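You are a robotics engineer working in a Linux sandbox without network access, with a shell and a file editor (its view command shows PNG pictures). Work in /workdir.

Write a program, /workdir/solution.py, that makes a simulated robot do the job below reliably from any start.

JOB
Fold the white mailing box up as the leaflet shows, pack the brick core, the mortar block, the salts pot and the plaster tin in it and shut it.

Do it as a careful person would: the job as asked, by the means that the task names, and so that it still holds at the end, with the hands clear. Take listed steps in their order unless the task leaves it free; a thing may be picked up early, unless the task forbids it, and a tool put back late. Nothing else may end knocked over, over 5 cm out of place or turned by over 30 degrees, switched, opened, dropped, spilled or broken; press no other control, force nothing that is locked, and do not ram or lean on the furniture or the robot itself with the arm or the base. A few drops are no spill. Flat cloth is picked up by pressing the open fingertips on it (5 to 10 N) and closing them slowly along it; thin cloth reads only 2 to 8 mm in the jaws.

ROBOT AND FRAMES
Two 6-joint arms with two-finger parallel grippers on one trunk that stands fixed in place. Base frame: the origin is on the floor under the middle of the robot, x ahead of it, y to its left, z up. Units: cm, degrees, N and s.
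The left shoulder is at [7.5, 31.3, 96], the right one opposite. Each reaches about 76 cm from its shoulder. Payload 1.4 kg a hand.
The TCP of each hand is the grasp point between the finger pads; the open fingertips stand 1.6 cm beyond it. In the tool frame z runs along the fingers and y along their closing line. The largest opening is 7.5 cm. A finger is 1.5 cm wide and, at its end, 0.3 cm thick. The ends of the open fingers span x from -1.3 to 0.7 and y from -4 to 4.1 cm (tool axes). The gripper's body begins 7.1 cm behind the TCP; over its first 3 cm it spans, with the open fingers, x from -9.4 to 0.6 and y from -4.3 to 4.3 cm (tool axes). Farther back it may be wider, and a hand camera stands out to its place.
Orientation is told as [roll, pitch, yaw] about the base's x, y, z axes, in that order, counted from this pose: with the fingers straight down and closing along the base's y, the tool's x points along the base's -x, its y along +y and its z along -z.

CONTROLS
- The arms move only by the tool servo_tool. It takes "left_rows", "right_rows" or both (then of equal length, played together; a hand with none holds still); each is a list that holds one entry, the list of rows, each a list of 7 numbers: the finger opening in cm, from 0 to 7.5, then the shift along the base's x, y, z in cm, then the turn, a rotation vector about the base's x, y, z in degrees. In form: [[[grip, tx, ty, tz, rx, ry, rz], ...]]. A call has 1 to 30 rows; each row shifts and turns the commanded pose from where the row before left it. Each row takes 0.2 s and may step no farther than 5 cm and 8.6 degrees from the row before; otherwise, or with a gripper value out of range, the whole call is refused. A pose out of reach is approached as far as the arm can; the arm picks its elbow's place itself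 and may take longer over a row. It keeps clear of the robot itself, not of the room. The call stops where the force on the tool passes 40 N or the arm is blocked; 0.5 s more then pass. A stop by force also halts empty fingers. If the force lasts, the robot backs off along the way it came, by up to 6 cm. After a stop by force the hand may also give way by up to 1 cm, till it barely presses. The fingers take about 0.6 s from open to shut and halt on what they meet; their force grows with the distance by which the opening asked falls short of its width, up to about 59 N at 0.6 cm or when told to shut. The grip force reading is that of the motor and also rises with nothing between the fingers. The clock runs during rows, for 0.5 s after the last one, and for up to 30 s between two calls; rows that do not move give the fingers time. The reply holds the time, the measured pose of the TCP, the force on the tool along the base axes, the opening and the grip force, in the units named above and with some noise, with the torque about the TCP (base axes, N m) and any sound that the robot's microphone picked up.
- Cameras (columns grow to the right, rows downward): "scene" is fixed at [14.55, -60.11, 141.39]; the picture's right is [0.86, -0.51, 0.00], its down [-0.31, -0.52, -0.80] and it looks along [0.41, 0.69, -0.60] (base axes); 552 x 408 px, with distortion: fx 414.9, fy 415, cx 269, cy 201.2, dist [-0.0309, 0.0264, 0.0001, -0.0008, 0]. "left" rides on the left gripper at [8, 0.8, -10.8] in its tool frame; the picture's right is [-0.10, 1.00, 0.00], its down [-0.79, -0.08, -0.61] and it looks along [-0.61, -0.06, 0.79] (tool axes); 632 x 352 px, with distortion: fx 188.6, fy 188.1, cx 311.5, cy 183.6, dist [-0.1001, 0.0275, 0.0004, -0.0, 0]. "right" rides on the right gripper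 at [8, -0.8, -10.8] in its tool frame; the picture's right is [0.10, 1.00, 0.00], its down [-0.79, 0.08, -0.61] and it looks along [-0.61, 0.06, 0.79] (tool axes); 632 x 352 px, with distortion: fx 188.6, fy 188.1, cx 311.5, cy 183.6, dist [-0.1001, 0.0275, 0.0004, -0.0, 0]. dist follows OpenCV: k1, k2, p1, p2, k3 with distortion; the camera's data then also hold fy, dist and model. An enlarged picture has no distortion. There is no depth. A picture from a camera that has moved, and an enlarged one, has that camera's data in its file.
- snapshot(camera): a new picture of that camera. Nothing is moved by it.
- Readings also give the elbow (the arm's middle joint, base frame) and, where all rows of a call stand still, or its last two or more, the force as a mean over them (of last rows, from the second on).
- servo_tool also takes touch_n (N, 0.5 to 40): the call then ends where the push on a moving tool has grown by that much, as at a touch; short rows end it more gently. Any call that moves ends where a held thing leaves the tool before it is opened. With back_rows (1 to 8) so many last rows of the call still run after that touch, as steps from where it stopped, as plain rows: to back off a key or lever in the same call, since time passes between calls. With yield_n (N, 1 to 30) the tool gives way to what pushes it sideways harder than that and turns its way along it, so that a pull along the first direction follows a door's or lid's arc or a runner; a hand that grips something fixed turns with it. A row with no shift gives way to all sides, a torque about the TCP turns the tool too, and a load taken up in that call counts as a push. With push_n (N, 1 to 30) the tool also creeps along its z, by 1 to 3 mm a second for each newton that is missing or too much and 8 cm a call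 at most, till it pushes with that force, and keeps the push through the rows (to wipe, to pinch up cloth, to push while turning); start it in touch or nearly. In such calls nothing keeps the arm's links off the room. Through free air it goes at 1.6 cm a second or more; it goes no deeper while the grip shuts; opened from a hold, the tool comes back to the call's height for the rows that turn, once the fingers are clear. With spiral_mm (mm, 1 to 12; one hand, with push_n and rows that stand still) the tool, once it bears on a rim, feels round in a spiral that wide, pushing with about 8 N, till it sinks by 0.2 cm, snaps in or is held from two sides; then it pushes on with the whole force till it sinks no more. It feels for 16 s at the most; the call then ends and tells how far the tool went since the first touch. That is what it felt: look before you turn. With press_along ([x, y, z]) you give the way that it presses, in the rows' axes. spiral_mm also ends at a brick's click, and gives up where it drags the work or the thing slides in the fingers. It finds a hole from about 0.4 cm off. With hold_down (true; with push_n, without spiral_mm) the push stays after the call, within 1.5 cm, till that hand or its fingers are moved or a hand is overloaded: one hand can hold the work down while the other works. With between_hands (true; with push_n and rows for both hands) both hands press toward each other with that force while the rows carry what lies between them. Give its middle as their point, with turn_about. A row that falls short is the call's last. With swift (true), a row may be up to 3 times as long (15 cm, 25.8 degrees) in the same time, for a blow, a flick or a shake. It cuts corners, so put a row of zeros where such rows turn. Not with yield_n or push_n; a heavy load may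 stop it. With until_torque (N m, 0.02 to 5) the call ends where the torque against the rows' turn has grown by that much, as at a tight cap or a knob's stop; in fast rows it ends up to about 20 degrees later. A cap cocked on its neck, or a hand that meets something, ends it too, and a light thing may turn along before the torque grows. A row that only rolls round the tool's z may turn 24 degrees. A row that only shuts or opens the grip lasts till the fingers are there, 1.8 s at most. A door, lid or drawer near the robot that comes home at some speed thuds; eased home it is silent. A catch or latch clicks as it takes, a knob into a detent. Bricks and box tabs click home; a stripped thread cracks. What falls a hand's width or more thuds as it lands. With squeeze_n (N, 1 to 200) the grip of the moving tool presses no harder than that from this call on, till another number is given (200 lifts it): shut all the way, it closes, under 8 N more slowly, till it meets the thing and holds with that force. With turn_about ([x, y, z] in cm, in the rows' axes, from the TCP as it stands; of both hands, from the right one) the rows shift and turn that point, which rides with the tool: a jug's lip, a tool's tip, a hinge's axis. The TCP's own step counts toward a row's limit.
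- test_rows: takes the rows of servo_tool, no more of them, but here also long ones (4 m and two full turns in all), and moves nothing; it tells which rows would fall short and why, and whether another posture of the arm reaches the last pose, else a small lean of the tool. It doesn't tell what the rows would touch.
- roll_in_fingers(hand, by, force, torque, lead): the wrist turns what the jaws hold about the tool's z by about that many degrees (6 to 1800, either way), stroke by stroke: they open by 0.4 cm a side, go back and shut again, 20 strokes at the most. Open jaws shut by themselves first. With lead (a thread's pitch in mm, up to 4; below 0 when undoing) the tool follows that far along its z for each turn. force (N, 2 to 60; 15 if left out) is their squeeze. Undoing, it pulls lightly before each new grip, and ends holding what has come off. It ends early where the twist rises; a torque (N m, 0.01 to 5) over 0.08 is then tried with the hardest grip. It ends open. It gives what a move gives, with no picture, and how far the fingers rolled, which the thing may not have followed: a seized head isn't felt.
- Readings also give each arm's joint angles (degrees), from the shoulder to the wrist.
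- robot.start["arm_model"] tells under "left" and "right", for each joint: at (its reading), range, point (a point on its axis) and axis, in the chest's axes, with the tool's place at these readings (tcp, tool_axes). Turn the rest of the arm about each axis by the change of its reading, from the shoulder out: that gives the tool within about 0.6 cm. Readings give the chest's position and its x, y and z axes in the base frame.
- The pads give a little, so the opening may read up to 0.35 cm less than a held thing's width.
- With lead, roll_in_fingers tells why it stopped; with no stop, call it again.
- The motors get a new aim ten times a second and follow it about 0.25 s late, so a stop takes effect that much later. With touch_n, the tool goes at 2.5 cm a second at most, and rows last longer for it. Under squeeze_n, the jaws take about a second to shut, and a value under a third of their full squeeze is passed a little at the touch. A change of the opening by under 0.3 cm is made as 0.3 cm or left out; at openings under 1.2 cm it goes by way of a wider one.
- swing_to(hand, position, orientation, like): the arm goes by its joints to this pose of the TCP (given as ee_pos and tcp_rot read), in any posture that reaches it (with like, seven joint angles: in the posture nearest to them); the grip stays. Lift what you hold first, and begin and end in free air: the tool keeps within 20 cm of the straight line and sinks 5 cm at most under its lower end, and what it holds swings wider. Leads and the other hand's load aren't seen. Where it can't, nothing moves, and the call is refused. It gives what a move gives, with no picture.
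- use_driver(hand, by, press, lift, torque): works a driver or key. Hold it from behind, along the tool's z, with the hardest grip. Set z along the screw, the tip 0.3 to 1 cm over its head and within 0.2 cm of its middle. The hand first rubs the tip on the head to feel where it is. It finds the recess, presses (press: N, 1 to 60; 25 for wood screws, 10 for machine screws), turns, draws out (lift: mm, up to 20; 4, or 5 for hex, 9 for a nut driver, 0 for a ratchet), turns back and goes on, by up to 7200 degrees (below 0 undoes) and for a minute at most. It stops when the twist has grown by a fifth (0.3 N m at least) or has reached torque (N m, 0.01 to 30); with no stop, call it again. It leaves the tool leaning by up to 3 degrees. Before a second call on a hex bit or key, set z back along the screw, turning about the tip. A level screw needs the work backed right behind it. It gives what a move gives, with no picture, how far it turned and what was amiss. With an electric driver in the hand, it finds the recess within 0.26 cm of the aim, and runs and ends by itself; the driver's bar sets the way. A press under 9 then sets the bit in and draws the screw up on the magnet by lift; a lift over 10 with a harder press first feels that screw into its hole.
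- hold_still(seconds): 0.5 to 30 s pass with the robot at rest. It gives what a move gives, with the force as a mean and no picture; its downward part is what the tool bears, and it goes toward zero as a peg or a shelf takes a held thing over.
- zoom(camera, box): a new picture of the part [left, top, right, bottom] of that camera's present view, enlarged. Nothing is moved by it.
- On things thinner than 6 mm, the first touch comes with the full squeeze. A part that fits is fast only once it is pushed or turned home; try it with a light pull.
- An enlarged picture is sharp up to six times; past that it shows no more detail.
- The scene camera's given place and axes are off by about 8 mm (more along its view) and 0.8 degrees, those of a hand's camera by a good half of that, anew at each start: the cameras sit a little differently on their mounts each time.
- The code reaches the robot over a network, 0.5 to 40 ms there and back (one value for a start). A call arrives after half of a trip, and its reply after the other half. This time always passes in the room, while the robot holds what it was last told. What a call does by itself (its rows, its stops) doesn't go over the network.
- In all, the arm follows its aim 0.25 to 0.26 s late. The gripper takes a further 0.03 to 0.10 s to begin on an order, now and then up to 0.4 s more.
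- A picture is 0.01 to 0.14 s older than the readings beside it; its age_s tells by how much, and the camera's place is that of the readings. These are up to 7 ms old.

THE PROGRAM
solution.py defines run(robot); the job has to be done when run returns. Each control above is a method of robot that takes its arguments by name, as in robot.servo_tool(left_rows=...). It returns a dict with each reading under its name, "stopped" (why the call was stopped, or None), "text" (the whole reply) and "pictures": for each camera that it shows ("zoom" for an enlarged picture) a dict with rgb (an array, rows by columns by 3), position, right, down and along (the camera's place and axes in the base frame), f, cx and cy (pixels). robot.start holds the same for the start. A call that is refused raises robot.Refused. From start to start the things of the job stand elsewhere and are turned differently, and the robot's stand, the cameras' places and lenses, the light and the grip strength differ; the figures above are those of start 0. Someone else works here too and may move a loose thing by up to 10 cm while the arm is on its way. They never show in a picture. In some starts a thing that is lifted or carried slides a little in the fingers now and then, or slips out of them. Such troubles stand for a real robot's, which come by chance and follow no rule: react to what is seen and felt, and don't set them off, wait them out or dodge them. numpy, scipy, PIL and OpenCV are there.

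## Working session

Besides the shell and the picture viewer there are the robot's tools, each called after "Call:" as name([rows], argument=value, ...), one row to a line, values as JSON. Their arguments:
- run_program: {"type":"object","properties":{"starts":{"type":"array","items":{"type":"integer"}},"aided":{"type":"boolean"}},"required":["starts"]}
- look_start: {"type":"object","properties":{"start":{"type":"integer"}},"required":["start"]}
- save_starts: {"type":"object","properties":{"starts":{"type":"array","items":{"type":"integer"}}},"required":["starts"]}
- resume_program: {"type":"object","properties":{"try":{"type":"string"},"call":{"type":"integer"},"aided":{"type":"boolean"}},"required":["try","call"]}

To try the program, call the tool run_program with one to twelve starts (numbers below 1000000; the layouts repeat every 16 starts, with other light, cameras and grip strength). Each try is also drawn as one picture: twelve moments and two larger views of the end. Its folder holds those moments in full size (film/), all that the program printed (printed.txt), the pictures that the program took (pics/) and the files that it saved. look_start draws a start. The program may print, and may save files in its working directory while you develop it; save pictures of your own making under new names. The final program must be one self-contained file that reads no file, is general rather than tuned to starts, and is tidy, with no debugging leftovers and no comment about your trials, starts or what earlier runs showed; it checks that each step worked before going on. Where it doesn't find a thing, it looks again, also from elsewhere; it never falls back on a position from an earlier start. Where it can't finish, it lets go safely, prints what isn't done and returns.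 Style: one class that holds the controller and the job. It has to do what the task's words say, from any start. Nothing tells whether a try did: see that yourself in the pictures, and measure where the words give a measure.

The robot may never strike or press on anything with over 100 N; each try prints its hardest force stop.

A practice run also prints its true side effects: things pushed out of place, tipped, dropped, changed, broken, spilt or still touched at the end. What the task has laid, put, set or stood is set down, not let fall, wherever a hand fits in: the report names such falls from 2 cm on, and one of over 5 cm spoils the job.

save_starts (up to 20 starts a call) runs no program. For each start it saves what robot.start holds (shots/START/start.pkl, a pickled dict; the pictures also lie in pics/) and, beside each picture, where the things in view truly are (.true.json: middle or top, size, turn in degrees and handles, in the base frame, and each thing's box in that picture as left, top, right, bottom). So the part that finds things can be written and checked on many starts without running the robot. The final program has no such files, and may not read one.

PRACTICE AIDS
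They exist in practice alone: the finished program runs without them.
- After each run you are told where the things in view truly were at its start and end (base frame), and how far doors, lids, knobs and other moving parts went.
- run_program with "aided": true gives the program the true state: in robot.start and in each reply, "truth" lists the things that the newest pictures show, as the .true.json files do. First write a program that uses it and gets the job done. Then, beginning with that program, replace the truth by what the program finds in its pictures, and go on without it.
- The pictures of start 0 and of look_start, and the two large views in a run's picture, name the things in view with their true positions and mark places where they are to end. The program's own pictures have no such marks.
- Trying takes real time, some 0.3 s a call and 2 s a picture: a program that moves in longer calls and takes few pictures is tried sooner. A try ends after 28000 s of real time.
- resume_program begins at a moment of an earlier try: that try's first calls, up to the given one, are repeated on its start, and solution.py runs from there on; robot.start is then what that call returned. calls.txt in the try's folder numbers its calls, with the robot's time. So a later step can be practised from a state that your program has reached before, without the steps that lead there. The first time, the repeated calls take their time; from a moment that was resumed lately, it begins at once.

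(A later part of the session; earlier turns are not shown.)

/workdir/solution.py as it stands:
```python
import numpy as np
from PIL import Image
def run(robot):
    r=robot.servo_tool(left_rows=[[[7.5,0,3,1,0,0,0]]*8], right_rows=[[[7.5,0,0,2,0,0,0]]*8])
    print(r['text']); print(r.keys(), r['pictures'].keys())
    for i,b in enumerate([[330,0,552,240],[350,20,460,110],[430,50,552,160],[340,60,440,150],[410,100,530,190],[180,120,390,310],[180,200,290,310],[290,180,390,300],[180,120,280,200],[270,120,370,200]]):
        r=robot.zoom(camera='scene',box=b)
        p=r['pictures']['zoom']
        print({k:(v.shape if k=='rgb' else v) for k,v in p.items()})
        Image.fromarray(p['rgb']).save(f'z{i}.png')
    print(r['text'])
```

```bash
cd /workdir; ls runs/002_start8 runs/002_start8/*/; head -c 3000 runs/002_start8/printed.txt; cat > /workdir/mont.py <<'EOF'
import sys,numpy as np
from PIL import Image, ImageDraw
def mont(files,out,cols=3,scale=1.0,label=True):
    ims=[Image.open(f).convert('RGB') for f in files]
    ims=[i.resize((int(i.width*scale),int(i.height*scale)),Image.LANCZOS) for i in ims]
    W=max(i.width for i in ims);H=max(i.height for i in ims)
    rows=(len(ims)+cols-1)//cols
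    m=Image.new('RGB',(W*min(cols,len(ims)),H*rows))
    for j,i in enumerate(ims):
        if label: ImageDraw.Draw(i).text((2,2),files[j].split('/')[-1],fill=(255,255,0))
        m.paste(i,(j%cols*W,j//cols*H))
    m.save(out)
if __name__=='__main__':
    mont(sys.argv[4:],sys.argv[1],int(sys.argv[2]),float(sys.argv[3]))
EOF
D=runs/002_start8; python3 mont.py /tmp/a.png 2 1.4 $D/z1.png $D/z2.png $D/z3.png $D/z4.png; python3 mont.py /tmp/b.png 2 1.3 $D/z0.png $D/z5.png $D/z6.png $D/z7.png $D/z8.png $D/z9.png
```

```text
runs/002_start8:
calls.txt
film
film.png
pics
printed.txt
solution.py
z0.png
z1.png
z2.png
z3.png
z4.png
z5.png
z6.png
z7.png
z8.png
z9.png

runs/002_start8/film/:
00_0s.png
01_0s.png
02_0s.png
03_0s.png
04_0s.png
05_0s.png
06_3s.png
07_3s.png
08_3s.png
09_3s.png
10_3s.png
11_3s.png

runs/002_start8/pics/:
000_left.json
000_left.png
000_right.json
000_right.png
000_scene.json
000_scene.png
002_zoom.json
002_zoom.png
003_zoom.json
003_zoom.png
004_zoom.json
004_zoom.png
005_zoom.json
005_zoom.png
006_zoom.json
006_zoom.png
007_zoom.json
007_zoom.png
008_zoom.json
008_zoom.png
009_zoom.json
009_zoom.png
010_zoom.json
010_zoom.png
011_zoom.json
011_zoom.png
clock: 1.3
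left_ee_pos: [31.2, 23.92, 99.04]
left_tcp_rot: [-0.1, 0.0, -0.2]
left_wrist_force: [2.0, -1.2, 0.1]
left_torque: [0.06, -0.08, 0.07]
left_finger_gap: 7.5
left_grip_force: 0.0
left_joint angles: [11.6, 6.5, 0.0, 95.3, 78.2, 89.9, 11.4]
left_elbow: [10.89, 29.0, 122.19]
right_ee_pos: [30.53, -12.51, 102.02]
right_tcp_rot: [0.0, 0.8, 0.1]
right_wrist_force: [0.8, 0.6, 0.3]
right_torque: [-0.02, -0.04, -0.05]
right_finger_gap: 7.5
right_grip_force: 0.0
right_joint angles: [30.9, 16.1, 0.0, 77.2, 87.5, 89.5, 30.8]
right_elbow: [14.0, -25.21, 121.39]
right hand out of reach, approached as far as the arm can: row 4 (row 4: joint 4 at its end (1 is at the shoulder); short by 1.0 cm and 0.0 degrees)
left joints allow a turn about the tool's z of: [130.0, -110.0]
right joints allow a turn about the tool's z of: [90.0, -160.0]
chest position: [-0.02, 0.01, 95.99]
chest axes: [[1.0, 0.0, 0.0], [0.0, 1.0, 0.0], [0.0, 0.0, 1.0]]
dict_keys(['stopped', 'text', 'clock', 'left_ee_pos', 'left_tcp_rot', 'left_wrist_force', 'left_torque', 'left_finger_gap', 'left_grip_force', 'left_joint angles', 'left_elbow', 'right_ee_pos', 'right_tcp_rot', 'right_wrist_force', 'right_torque', 'right_finger_gap', 'right_grip_force', 'right_joint angles', 'right_elbow', 'right hand out of reach, approached as far as the arm can', "left joints allow a turn about the tool's z of", "right joints allow a turn about the tool's z of", 'chest position', 'chest axes', 'truth', 'pictures']) dict_keys([])
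{'position': array([  9.43, -75.79, 136.85]), 'right': array([ 0.9509, -0.3096,  0.    ]), 'down': array([-0.1874, -0.5755, -0.796 ]), 'along': array([ 0.2464,  0.7569, -0.6053]), 'f': 874.1, 'cx': 63.9, 'cy': 344.4, 'age_s': 0.09, 'rgb': (411, 552, 3)}
{'position': array([  9.43, -75.79, 136.85]), 'right': array([ 0.9509, -0.3096,  0.    ]), 'down': array([-0.1874, -0.5755, -0.796 ]), 'along': array([ 0.2464,  0.7569, -0.6053]), 'f': 2324.4, 'cx': -341.2, 'cy': 823.0, 'age_s': 0.097, 'rgb': (411, 552, 3)}
{'position': array([  9.43, -75.79, 136.85]), 'right': array([ 0.9509, -0.3096,  0.    ]), 'down': array([-0.1874, -0.5755, -0.796 ]), 'along': array([ 0.2464,  0.7569, -0.6053]), 'f': 1903.3, 'cx': -510.6, 'cy': 563.3, 'age_s': 0.057, 'rgb': (411, 552, 3)}
{'position': array([  9.43, -75.79, 136.85]), 'right': array([ 0.9509, -0.3096,  0.    ]), 'down': array([-0.1874, -0.5755, -0.796 ]), 'along': array([ 0.2464,  0.7569, -0.6053]), 'f': 2333.0, 'cx': -274.4, 'cy': 642.8, 'age_s': 0.083, 'rgb': (411, 552, 3)}
{'position': array([  9.43, -75.79, 136.85]), 'right': array([ 0.9509, -0.3096,  0.    ]), 'down': array([-0.1874, -0.5755, -0.796 ]), 'along': array([ 0.2464,  0.7569, -0.6053]), 'f': 2330.8, 'cx': -639.1, 'cy': 461.4, 'age_s': 0.033, 'rgb': (411, 552, 3)}
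{'position': array([  9.43, -75.79, 136.85]), 'right': array([ 0.9509, -0.3096,  0.    ]), 'down': array([-0.1874, -0.5755, -0.796 ]), 'along': array([ 0.2464,  0.7569, -0.6053]), 'f': 1110.7, 'cx': 241.1, 'cy': 175.5,
```

View /tmp/a.png

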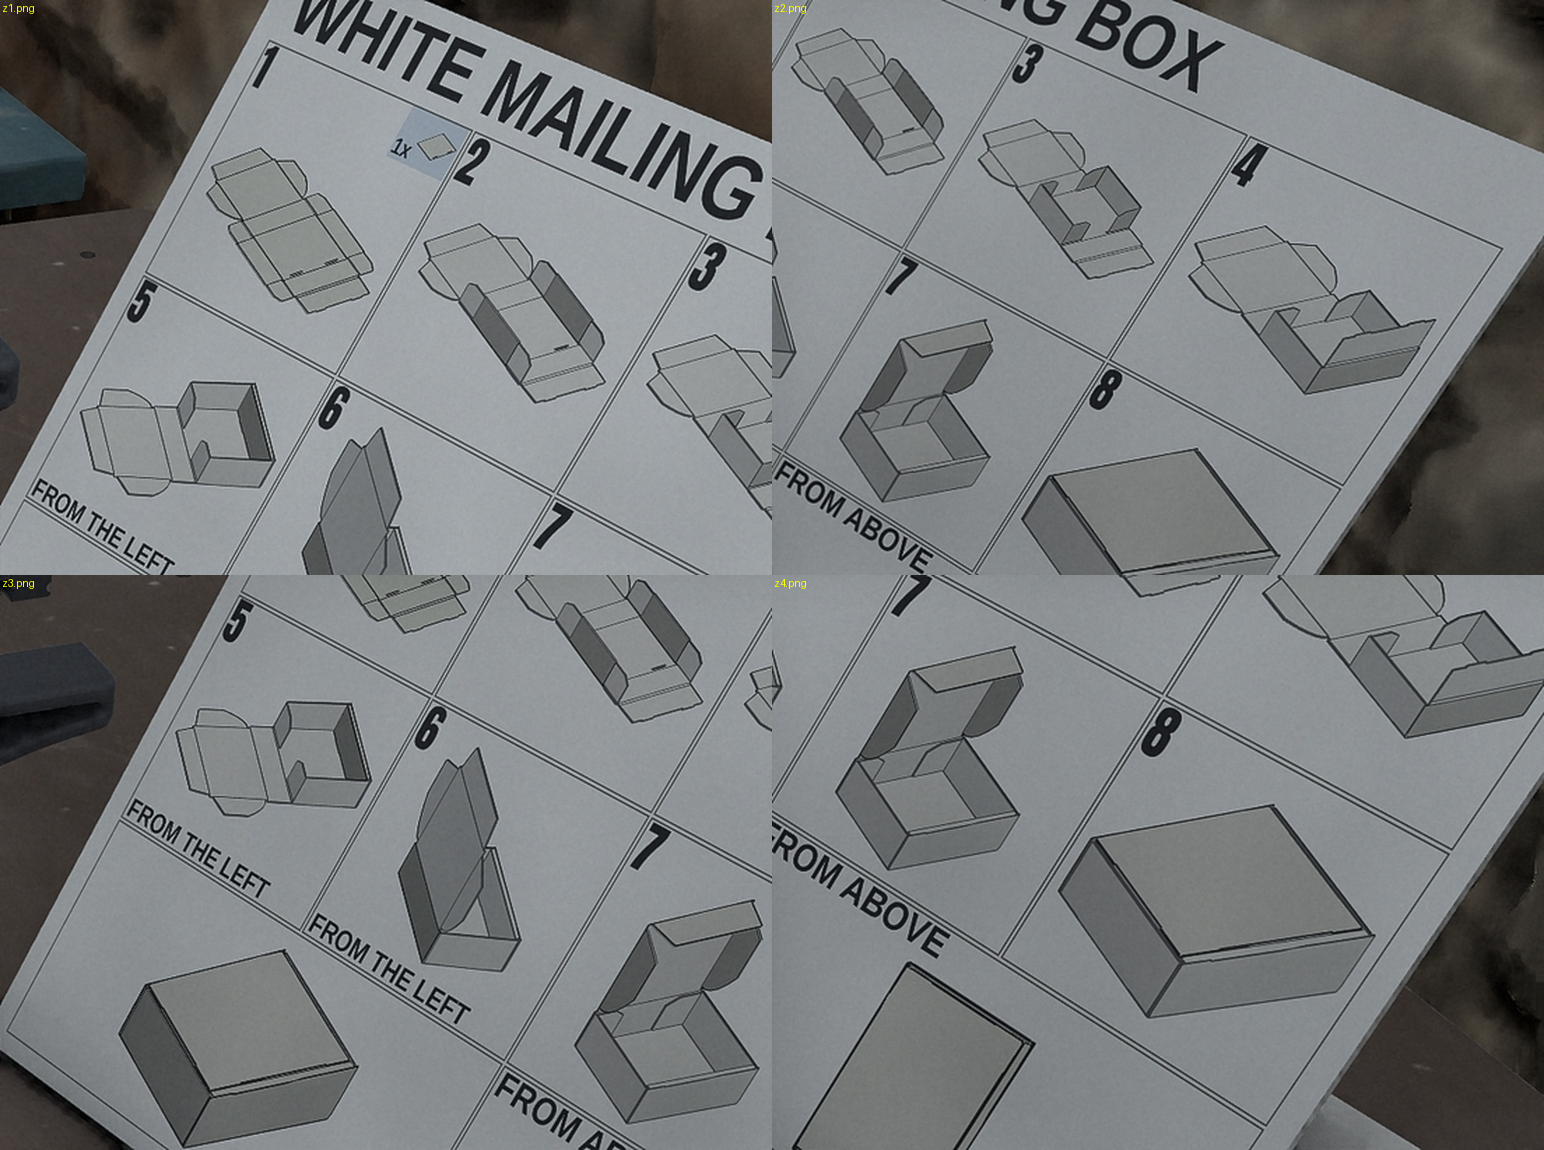

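View /tmp/b.png

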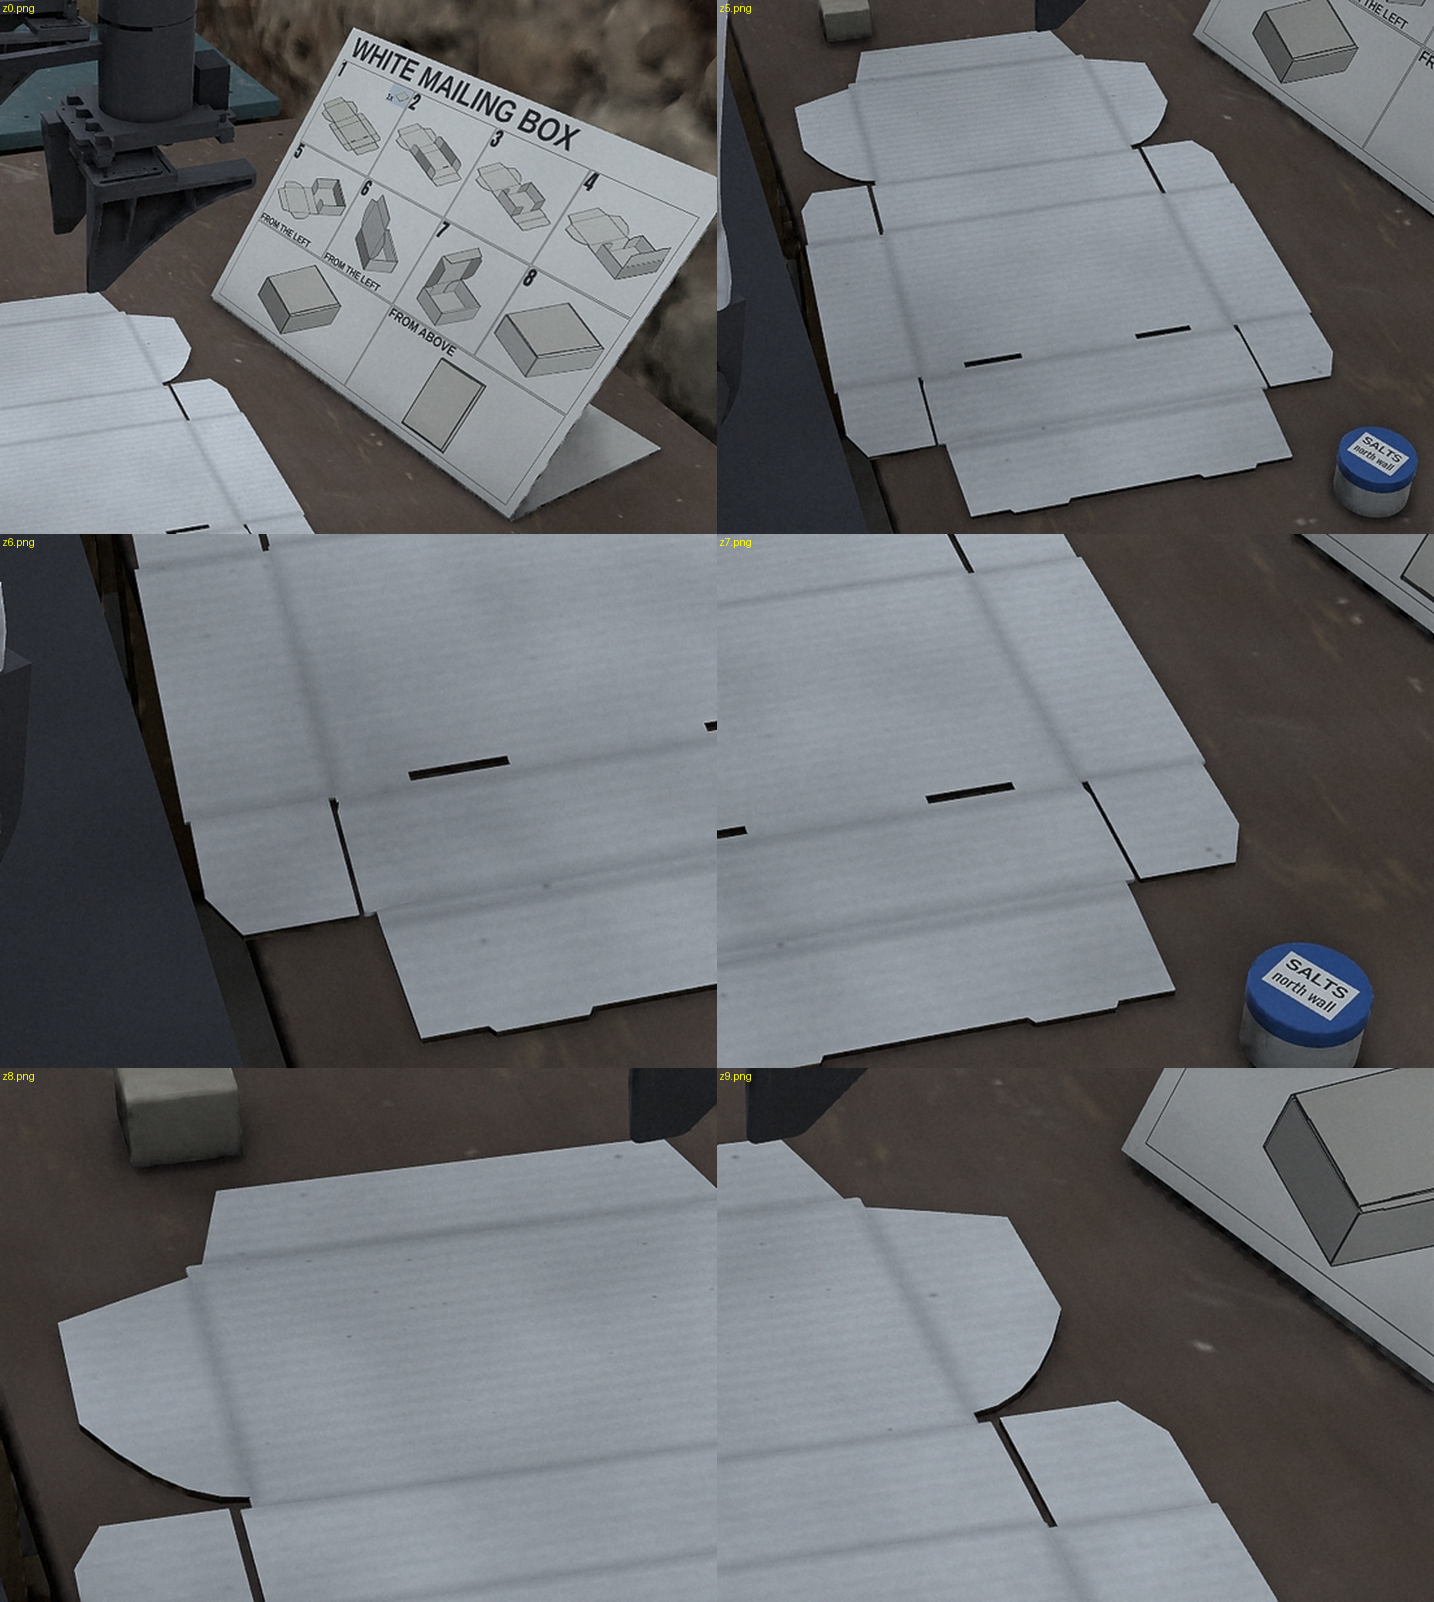

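```bash
cd /workdir; pip list 2>/dev/null | head -40; which gcc g++ cc
cat > kin.py <<'EOF'
import numpy as np
from scipy.spatial.transform import Rotation as Rot
R0=np.diag([-1.,1,-1])
def rv(v): return Rot.from_rotvec(np.radians(v)).as_matrix()
def rpy2R(r): return Rot.from_euler('xyz',r,degrees=True).as_matrix()@R0
def R2rpy(R): return Rot.from_matrix(R@R0).as_euler('xyz',degrees=True)
def logR(R): return np.degrees(Rot.from_matrix(R).as_rotvec())
def unit(v): v=np.asarray(v,float); return v/np.linalg.norm(v)
class Dev:
    def __init__(s,robot):
        s.r=robot; s.last=robot.start
        s.cmd={h:(np.array(s.last[h+'_ee_pos'],float),rpy2R(s.last[h+'_tcp_rot'])) for h in('left','right')}
        s.grip={h:min(7.5,s.last[h+'_finger_gap']) for h in('left','right')}
    def pos(s,h): return np.array(s.last[h+'_ee_pos'])
    def rot(s,h): return rpy2R(s.last[h+'_tcp_rot'])
    def rows(s,h,p,R,g,step=3,ang=7,n=None):
        p0,Ra=s.cmd[h]
        p=p0 if p is None else np.array(p,float); R=Ra if R is None else R
        w=logR(R@Ra.T); d=p-p0
        if n is None: n=int(max(1,np.ceil(np.linalg.norm(d)/step),np.ceil(np.linalg.norm(w)/ang)))
        g=s.grip[h] if g is None else g
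        s.cmd[h]=(p,R); s.grip[h]=g
        return [[g,*(d/n),*(w/n)]]*n
    def go(s,h,p=None,R=None,g=None,step=3,ang=7,n=None,**k):
        rows=s.rows(h,p,R,g,step,ang,n)
        for i in range(0,len(rows),30):
            s.last=s.r.servo_tool(**{h+'_rows':[rows[i:i+30]]},**k)
        L=s.last
        print(h[0],'t',L['clock'],'cmd',np.round(s.cmd[h][0],2),'pos',L[h+'_ee_pos'],'dR',np.round(logR(s.rot(h)@s.cmd[h][1].T),1),'F',L[h+'_wrist_force'],'gap',L[h+'_finger_gap'],L['stopped'],[l for l in L['text'].split('\n') if 'reach' in l or 'sound' in l or 'heard' in l])
        return L
EOF
cat > exp.py <<'EOF'
from PIL import Image
import pickle
def proj(p,X):
    d=np.array(X)-p['position']; z=d@p['along']
    return np.array([p['cx']+p['f']*(d@p['right'])/z,p['cy']+p['f']*(d@p['down'])/z])
def run(robot):
    D=Dev(robot); sc=robot.start['pictures']['scene']; out=[]
    def shot(name,X,w=46):
        c=proj(sc,X)
        r=robot.zoom(camera='scene',box=[int(c[0]-w),int(c[1]-w*.74),int(c[0]+w),int(c[1]+w*.74)])
        out.append((name,r['pictures']['zoom'],D.last))
    D.go('left',[31,35,98])
    P=np.array([38,-22,92.])
    a=unit(P-sc['position'])
    # tool z perpendicular to view
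    side=unit(np.cross(a,[0,0,1])); z=unit(np.cross(a,side))
    print(a,side,z)
    for nm,x in (('side',-side),('front',-a)):
        R=np.column_stack([x,np.cross(z,x),z])
        for g in (7.5,3,0):
            D.go('right',P,R,g,n=20 if g==7.5 else 5)
            shot(f'{nm}{g}',P-3*z-2*x)
            if g!=3: shot(f'{nm}{g}w',P-10*z-2*x,130)
            r=robot.snapshot(camera='right'); out.append((f'{nm}{g}h',r['pictures']['right'],D.last))
    print(r['text'])
    for n,p,l in out: Image.fromarray(p['rgb']).save(n+'.png')
    pickle.dump(out,open('out.pkl','wb'))
EOF
cat kin.py exp.py > solution.py
```

```text
which: no gcc in (/usr/local/sbin:/usr/local/bin:/usr/sbin:/usr/bin:/sbin:/bin)
which: no g++ in (/usr/local/sbin:/usr/local/bin:/usr/sbin:/usr/bin:/sbin:/bin)
which: no cc in (/usr/local/sbin:/usr/local/bin:/usr/sbin:/usr/bin:/sbin:/bin)
```

Call:
run_program(starts=[8])

```text
start 8: the program ran to its end; ended at 14 s after 23 calls; force stops 0; side effects: none; picture: runs/003_start8/film.png
truly, at the start (base frame, cm): white mailing box middle [34.5, -4.3, 74.1], turned -4.0 degrees; brick core middle [30.4, 44.7, 75.4], turned -50.0 degrees; white mailing box inside top [34.6, -4.1, 74.3], turned -4.0 degrees; mortar block middle [28.7, 33.0, 75.4], turned -94.0 degrees; salts pot middle [45.8, -27.7, 75.5], turned -62.0 degrees; plaster tin middle [36.7, -35.8, 75.3], turned -37.0 degrees; white mailing box front wall middle [33.8, -14.7, 74.1], turned to -0.0 degrees (shut 90.0, open 0.0); white mailing box lid middle [36.1, 16.0, 74.1], turned to 0.0 degrees (shut 90.0, open 0.0); white mailing box wall top middle [33.5, -17.8, 74.1], turned to -0.0 degrees (shut 90.0, open 0.0); white mailing box back wall middle [35.3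, 6.1, 74.1], turned to -0.0 degrees (shut 90.0, open 0.0); white mailing box left lid wing middle [24.4, 17.2, 74.1], turned to 0.0 degrees (shut 90.0, open 0.0); white mailing box inner wall middle [33.3, -20.8, 74.1], turned to -0.0 degrees (shut 90.0, open 0.0); white mailing box left front ear middle [20.9, -13.6, 74.1], turned to -0.0 degrees (shut 90.0, open 0.0); white mailing box left back ear middle [22.5, 6.9, 74.1], turned to 0.0 degrees (shut 90.0, open 0.0); white mailing box left side middle [21.7, -3.3, 74.1], turned to 0.0 degrees (shut 90.0, open 0.0); white mailing box lid flap middle [36.8, 25.4, 74.1], turned to 0.0 degrees (shut 90.0, open 0.0)
truly, at the end (base frame, cm): white mailing box middle [34.5, -4.3, 74.1], turned -4.0 degrees; brick core middle [30.4, 44.7, 75.4], turned -50.0 degrees; white mailing box inside top [34.6, -4.1, 74.3], turned -4.0 degrees; mortar block middle [28.7, 33.0, 75.4], turned -94.0 degrees; salts pot middle [45.8, -27.7, 75.5], turned -62.0 degrees; plaster tin middle [36.7, -35.8, 75.3], turned -37.0 degrees; white mailing box wall top middle [33.5, -17.8, 74.1], turned to -0.0 degrees (shut 90.0, open 0.0); white mailing box inner wall middle [33.3, -20.8, 74.1], turned to -0.0 degrees (shut 90.0, open 0.0); white mailing box front wall middle [33.8, -14.7, 74.1], turned to -0.0 degrees (shut 90.0, open 0.0); white mailing box right front ear middle [46.6, -15.5, 74.1], turned to -0.0 degrees (shut 90.0, open 0.0); white mailing box left front ear middle [20.9, -13.6, 74.1], turned to -0.0 degrees (shut 90.0, open 0.0); white mailing box right side middle [47.4, -5.3, 74.1], turned to 0.0 degrees (shut 90.0, open 0.0); white mailing box lid flap middle [36.8, 25.4, 74.1], turned to 0.0 degrees (shut 90.0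, open 0.0); white mailing box left side middle [21.7, -3.3, 74.1], turned to 0.0 degrees (shut 90.0, open 0.0); white mailing box back wall middle [35.3, 6.1, 74.1], turned to -0.0 degrees (shut 90.0, open 0.0); white mailing box left lid wing middle [24.4, 17.2, 74.1], turned to 0.0 degrees (shut 90.0, open 0.0)
truly, parts that move: white mailing box front wall turns from 90 (shut) to 0 (open) degrees: -0 at the start, -0 to -0 on the way, -0 at the end; white mailing box lid turns from 90 (shut) to 0 (open) degrees: 0 at the start, 0 to 0 on the way, 0 at the end; white mailing box wall top turns from 90 (shut) to 0 (open) degrees: -0 at the start, -0 to -0 on the way, -0 at the end; white mailing box back wall turns from 90 (shut) to 0 (open) degrees: -0 at the start, -0 to -0 on the way, -0 at the end; white mailing box left lid wing turns from 90 (shut) to 0 (open) degrees: 0 at the start, 0 to 0 on the way, 0 at the end; white mailing box inner wall turns from 90 (shut) to 0 (open) degrees: -0 at the start, -0 to -0 on the way, -0 at the end; white mailing box left front ear turns from 90 (shut) to 0 (open) degrees: -0 at the start, -0 to -0 on the way, -0 at the end; white mailing box left back ear turns from 90 (shut) to 0 (open) degrees: 0 at the start, 0 to 0 on the way, 0 at the end
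l t 2.1 cmd [31. 35. 98.] pos [30.84, 35.08, 97.87] dR [ 0.6 -0.   0.2] F [-4.5, -1.3, -2.5] gap 7.5 None []
[ 0.37771939  0.71114896 -0.59295465] [ 0.88315611 -0.4690792   0.        ] [-0.27814269 -0.52367152 -0.80523585]
r t 5.5 cmd [ 38. -22.  92.] pos [35.2, -18.41, 93.13] dR [13.4 -3.2 10. ] F [-3.6, -2.0, -0.8] gap 7.5 None ['right hand out of reach, approached as far as the arm can: row 14 (row 14: joint 4 at its end (1 is at the shoulder); short by 0.6 cm and 2.0 degrees)']
r t 7.4 cmd [ 38. -22.  92.] pos [35.21, -18.44, 93.13] dR [13.4 -3.2 10. ] F [-2.9, -0.1, -0.2] gap 3.0 None []
r t 9.2 cmd [ 38. -22.  92.] pos [35.21, -18.44, 93.14] dR [13.3 -3.1  9.9] F [-5.2, -2.5, -1.1] gap 0.0 None []
r t 10.6 cmd [ 38. -22.  92.] pos [35.09, -18.81, 92.84] dR [ -5.9 -36.3 -60.6] F [-5.7, -3.0, -1.0] gap 7.5 None ['right hand out of reach, approached as far as the arm can: row 4 (row 4: joint 4 at its end (1 is at the shoulder); short by 0.1 cm and 5.0 degrees)']
r t 12.4 cmd [ 38. -22.  92.] pos [35.11, -18.81, 92.8] dR [ -5.7 -36.1 -60.2] F [-4.6, -1.5, -2.3] gap 3.04 None []
r t 14.1 cmd [ 38. -22.  92.] pos [35.11, -18.79, 92.81] dR [ -5.7 -36.1 -60.2] F [-4.8, -2.6, -1.8] gap 0.0 None []
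taken
```

```bash
cd /workdir; D=runs/003_start8; python3 mont.py /tmp/a.png 3 1 $D/side7.5.png $D/side3.png $D/side0.png $D/side7.5w.png $D/front7.5w.png $D/front0.png $D/side7.5h.png $D/side3h.png $D/side0h.png
```

```text
(no output)
```

View /tmp/a.png

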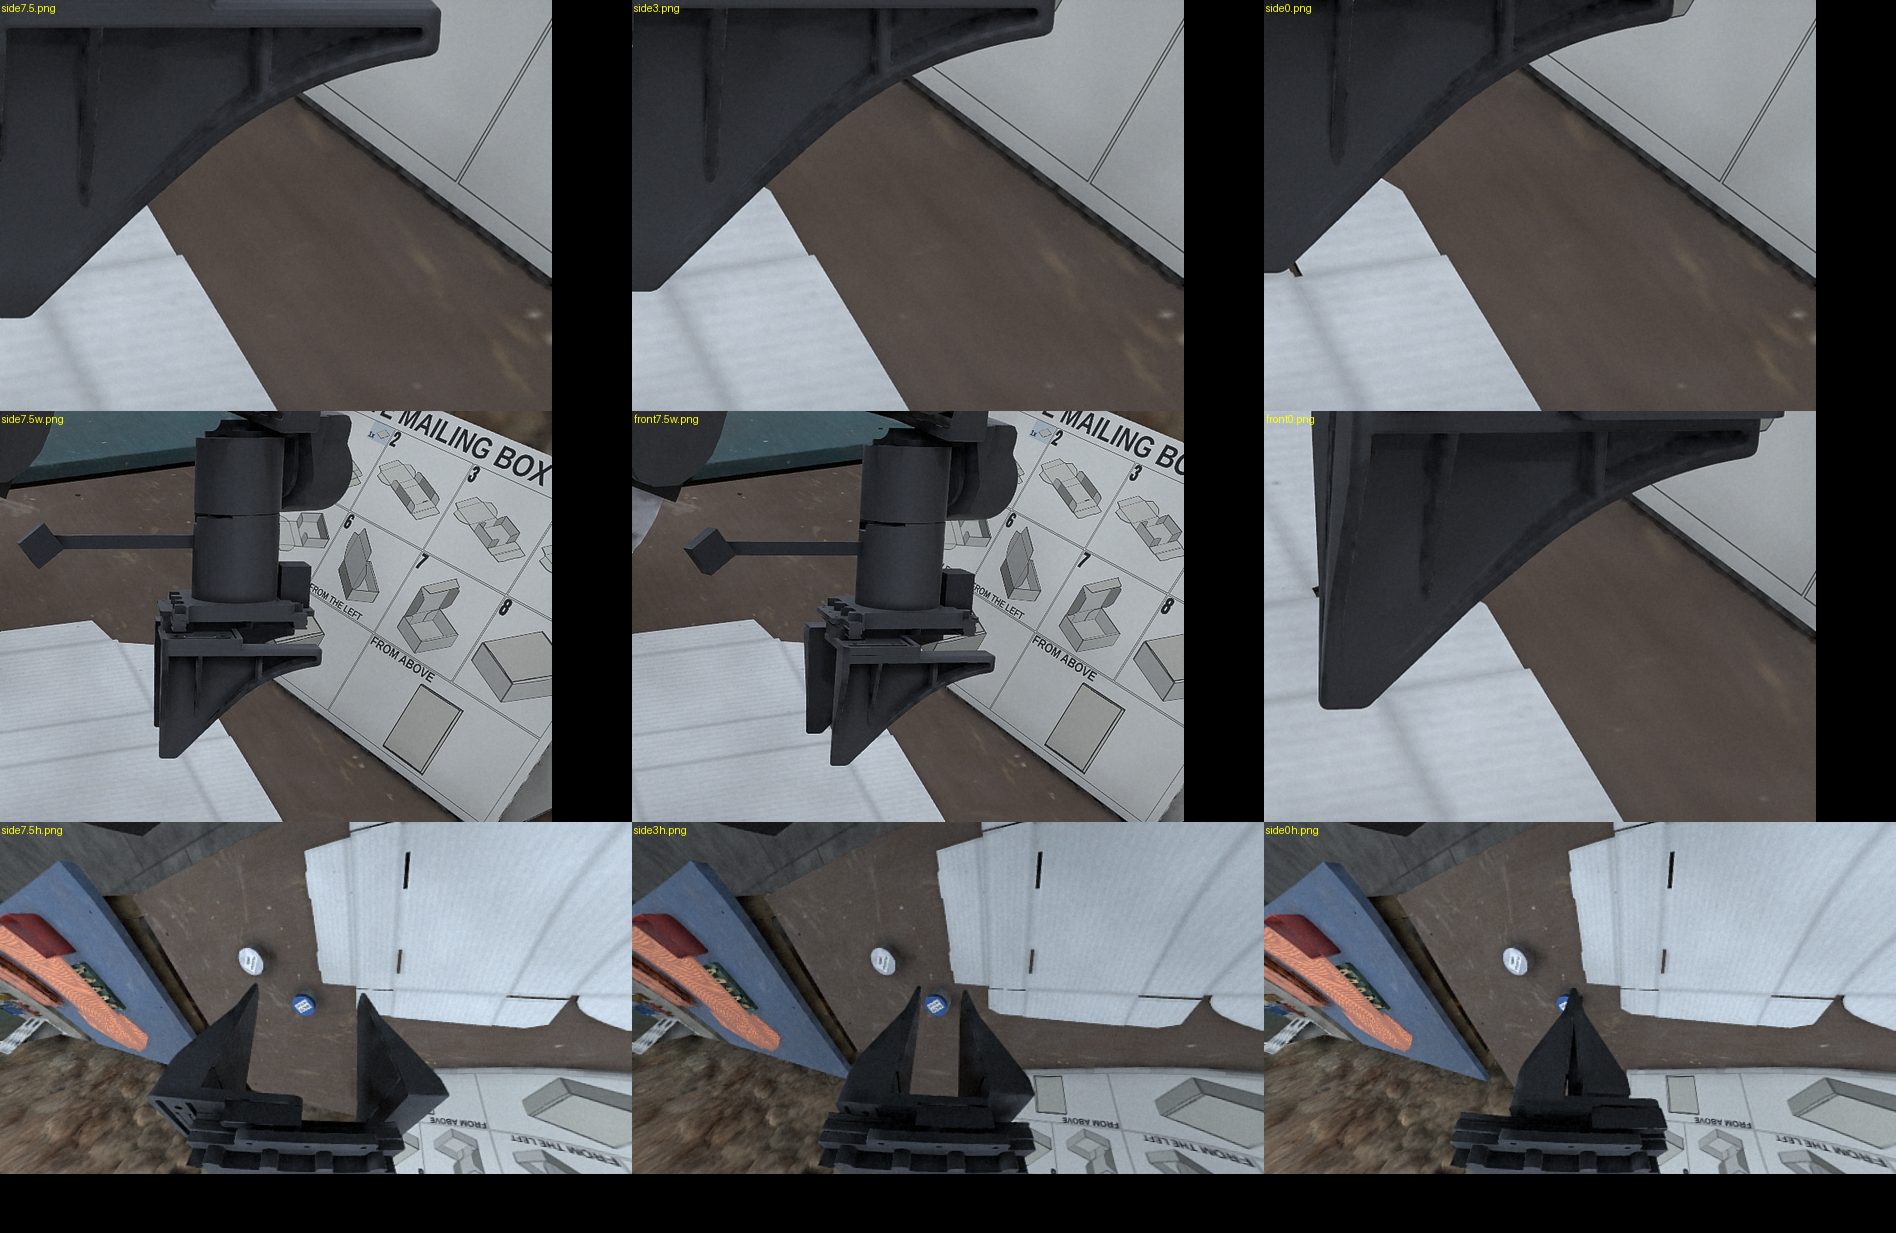

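```bash
cd /workdir; cat > vis.py <<'EOF'
import numpy as np, cv2, pickle, json
def project(p,X):
    d=np.asarray(X,float)-p['position']; z=d@np.asarray(p['along']); x=d@np.asarray(p['right'])/z; y=d@np.asarray(p['down'])/z
    if 'dist' in p:
        k1,k2,p1,p2,k3=p['dist']; r2=x*x+y*y; s=1+k1*r2+k2*r2*r2+k3*r2**3
        x,y=x*s+2*p1*x*y+p2*(r2+2*x*x), y*s+p1*(r2+2*y*y)+2*p2*x*y
    uv=np.stack([p['cx']+p['f']*x,p['cy']+p.get('fy',p['f'])*y],-1)
    uv[z<=0]=-1e4
    return uv
def top(p,x0,x1,y0,y1,s,z=74.0):
    xs=np.arange(x1,x0,-1/s); ys=np.arange(y1,y0,-1/s)
    X=np.stack([xs[:,None]+0*ys[None],0*xs[:,None]+ys[None],np.full((len(xs),len(ys)),z)],-1)
    uv=project(p,X).astype(np.float32)
    return cv2.remap(p['rgb'],uv[...,0],uv[...,1],cv2.INTER_LINEAR)
def truth(s):
    T={}
    for c in ['scene','left','right']:
        for t in json.load(open(f'/workdir/shots/{s}/pics/000_{c}.true.json'))['things']: T[t['name']]=t
    return T
def start(s): return pickle.load(open(f'/workdir/shots/{s}/start.pkl','rb'))
EOF
python3 -c "
from vis import *
ims=[]
for s in range(16):
    d=start(s); im=top(d['pictures']['scene'],0,100,-60,60,3.8).copy()
    for x in range(0,100,10): cv2.line(im,(0,int((100-x)*3.8)),(1000,int((100-x)*3.8)),(0,255,0) if x!=30 else (255,255,0),1)
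    cv2.putText(im,str(s),(5,20),0,0.7,(255,255,0),2)
    ims.append(im)
m=np.vstack([np.hstack(ims[i*4:i*4+4]) for i in range(4)])
cv2.imwrite('/tmp/a.png',m[...,::-1])
"
```

```text
(no output)
```

View /tmp/a.png

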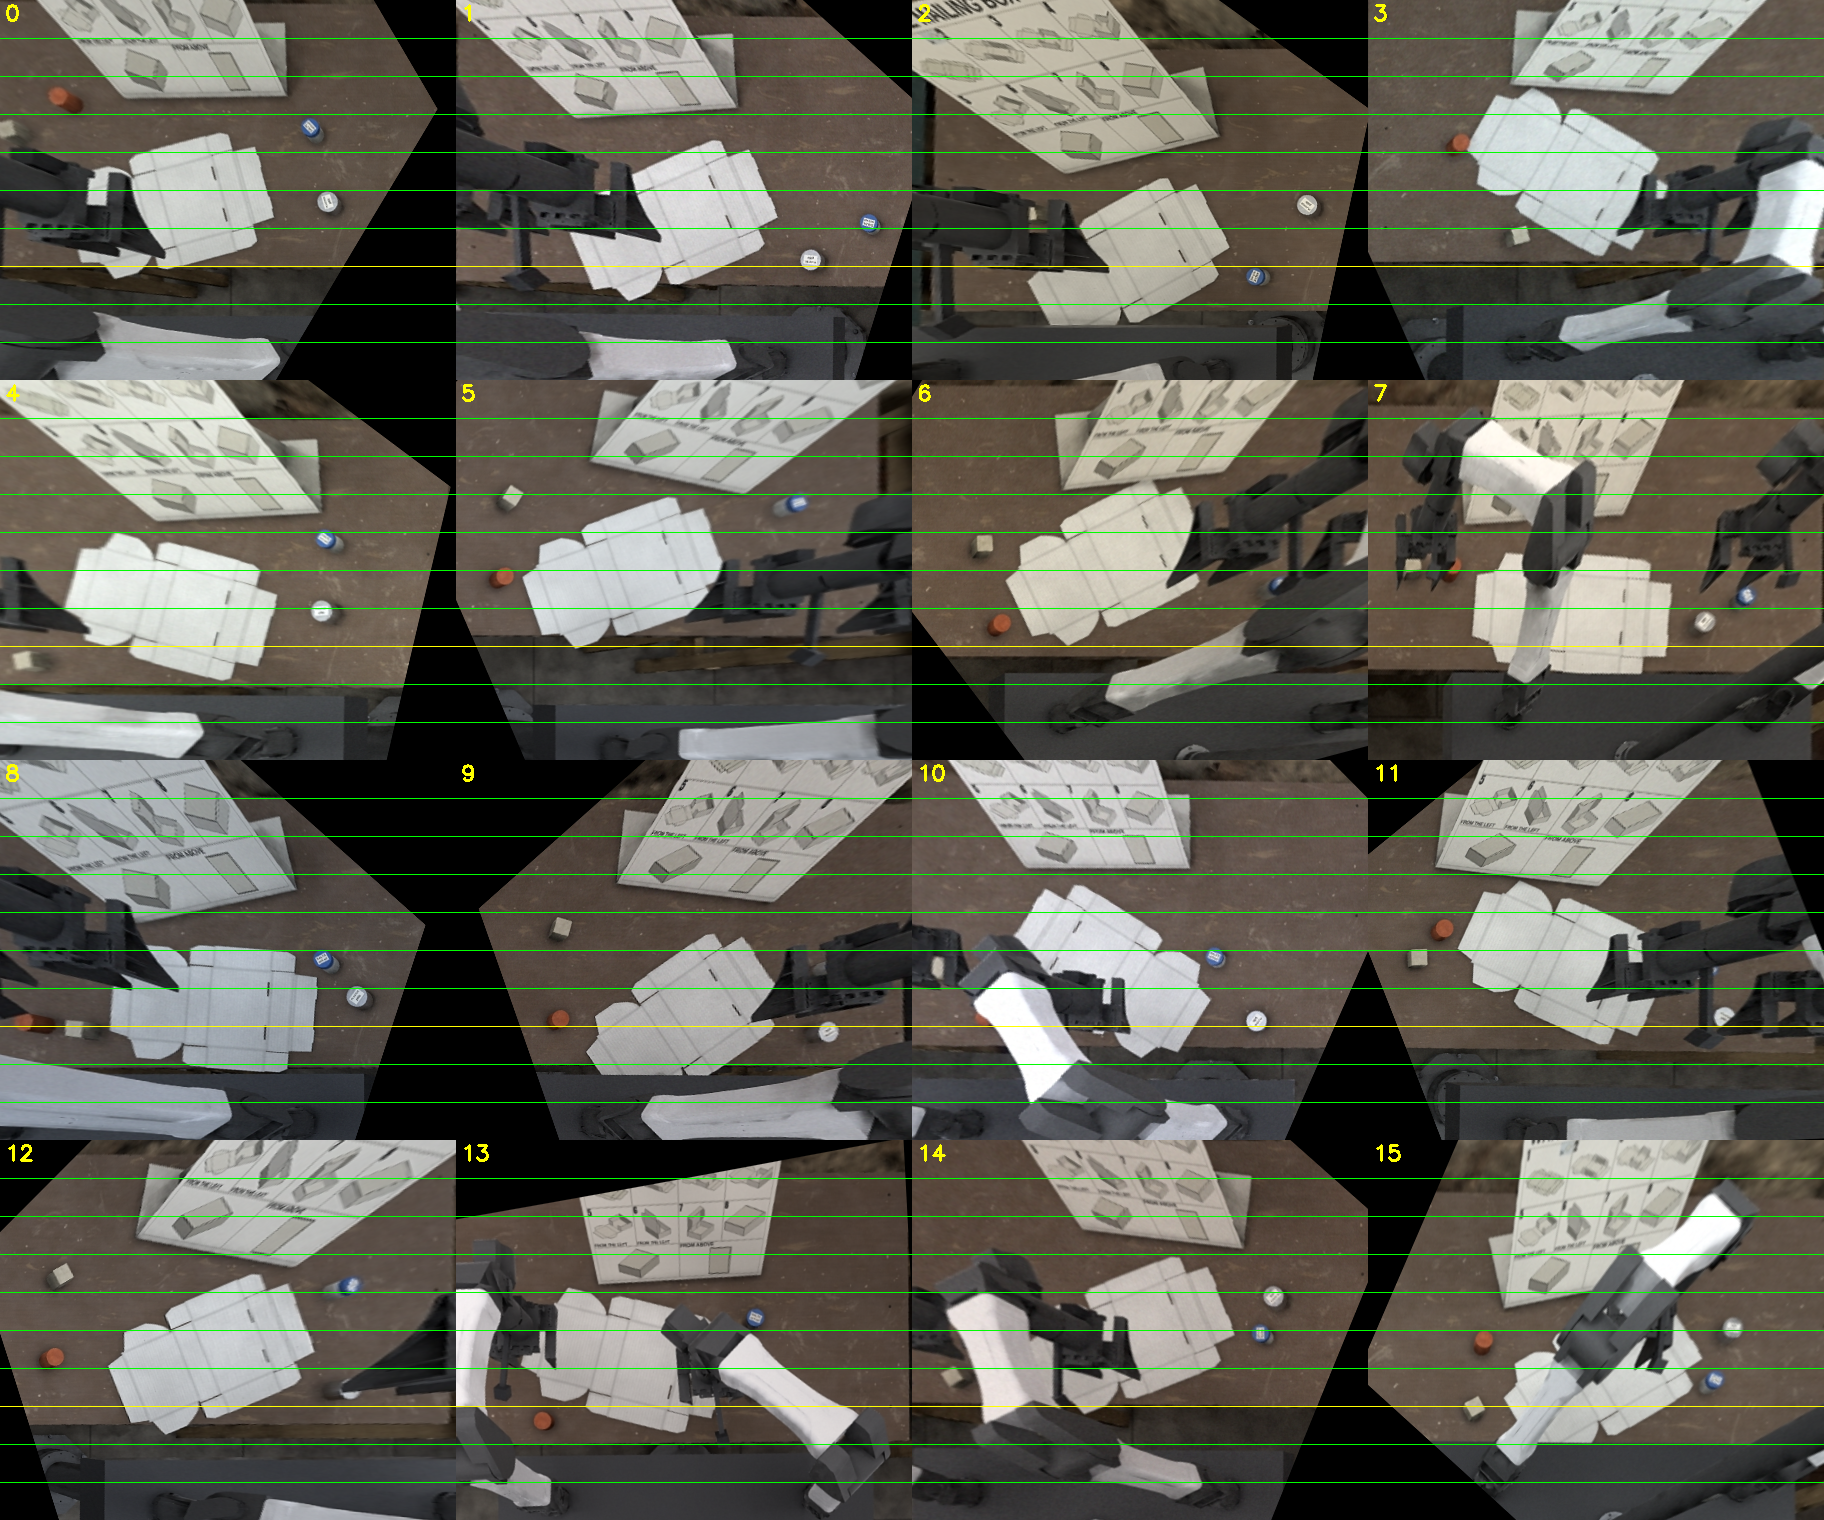

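```bash
cd /workdir; python3 -c "
from vis import *
from kin import *
out=pickle.load(open('runs/003_start8/out.pkl','rb'))
o={n:(p,l) for n,p,l in out}
def plane(p,O,ea,eb,a0,a1,b0,b1,s):
    A=np.arange(a0,a1,1/s);B=np.arange(b0,b1,1/s)
    X=O+A[None,:,None]*ea+B[:,None,None]*eb
    uv=project(p,X).astype(np.float32)
    im=cv2.remap(p['rgb'],uv[...,0],uv[...,1],cv2.INTER_LINEAR)
    im=(255*(im/255.)**0.6).astype(np.uint8)
    for a in range(int(a0),int(a1)):
        if a%2==0: cv2.line(im,(int((a-a0)*s),0),(int((a-a0)*s),2000),(0,255,0) if a else (255,0,0),1); cv2.putText(im,str(a),(int((a-a0)*s),12),0,.4,(255,255,0))
    for b in range(int(b0),int(b1)):
        if b%2==0: cv2.line(im,(0,int((b-b0)*s)),(2000,int((b-b0)*s)),(0,255,0) if b else (255,0,0),1); cv2.putText(im,str(b),(0,int((b-b0)*s)),0,.4,(255,255,0))
    return im
p,l=o['side0w'];R=rpy2R(l['right_tcp_rot']);O=np.array(l['right_ee_pos'])
print(R.T@p['along'])
a=plane(p,O,-R[:,0],R[:,2],-12,16,-24,4,30)
p,l=o['side0h'];R=rpy2R(l['right_tcp_rot']);O=np.array(l['right_ee_pos'])
b=plane(p,O+.4*R[:,0],R[:,1],R[:,2],-7,7,-10,4,30)
p,l=o['side7.5h'];R=rpy2R(l['right_tcp_rot']);O=np.array(l['right_ee_pos'])
c=plane(p,O+.4*R[:,0],R[:,1],R[:,2],-7,7,-10,4,30)
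cv2.imwrite('/tmp/a.png',np.hstack([a,np.vstack([b,c])])[...,::-1])
"
```

```text
[-0.02751308  0.96855106  0.24728635]
```

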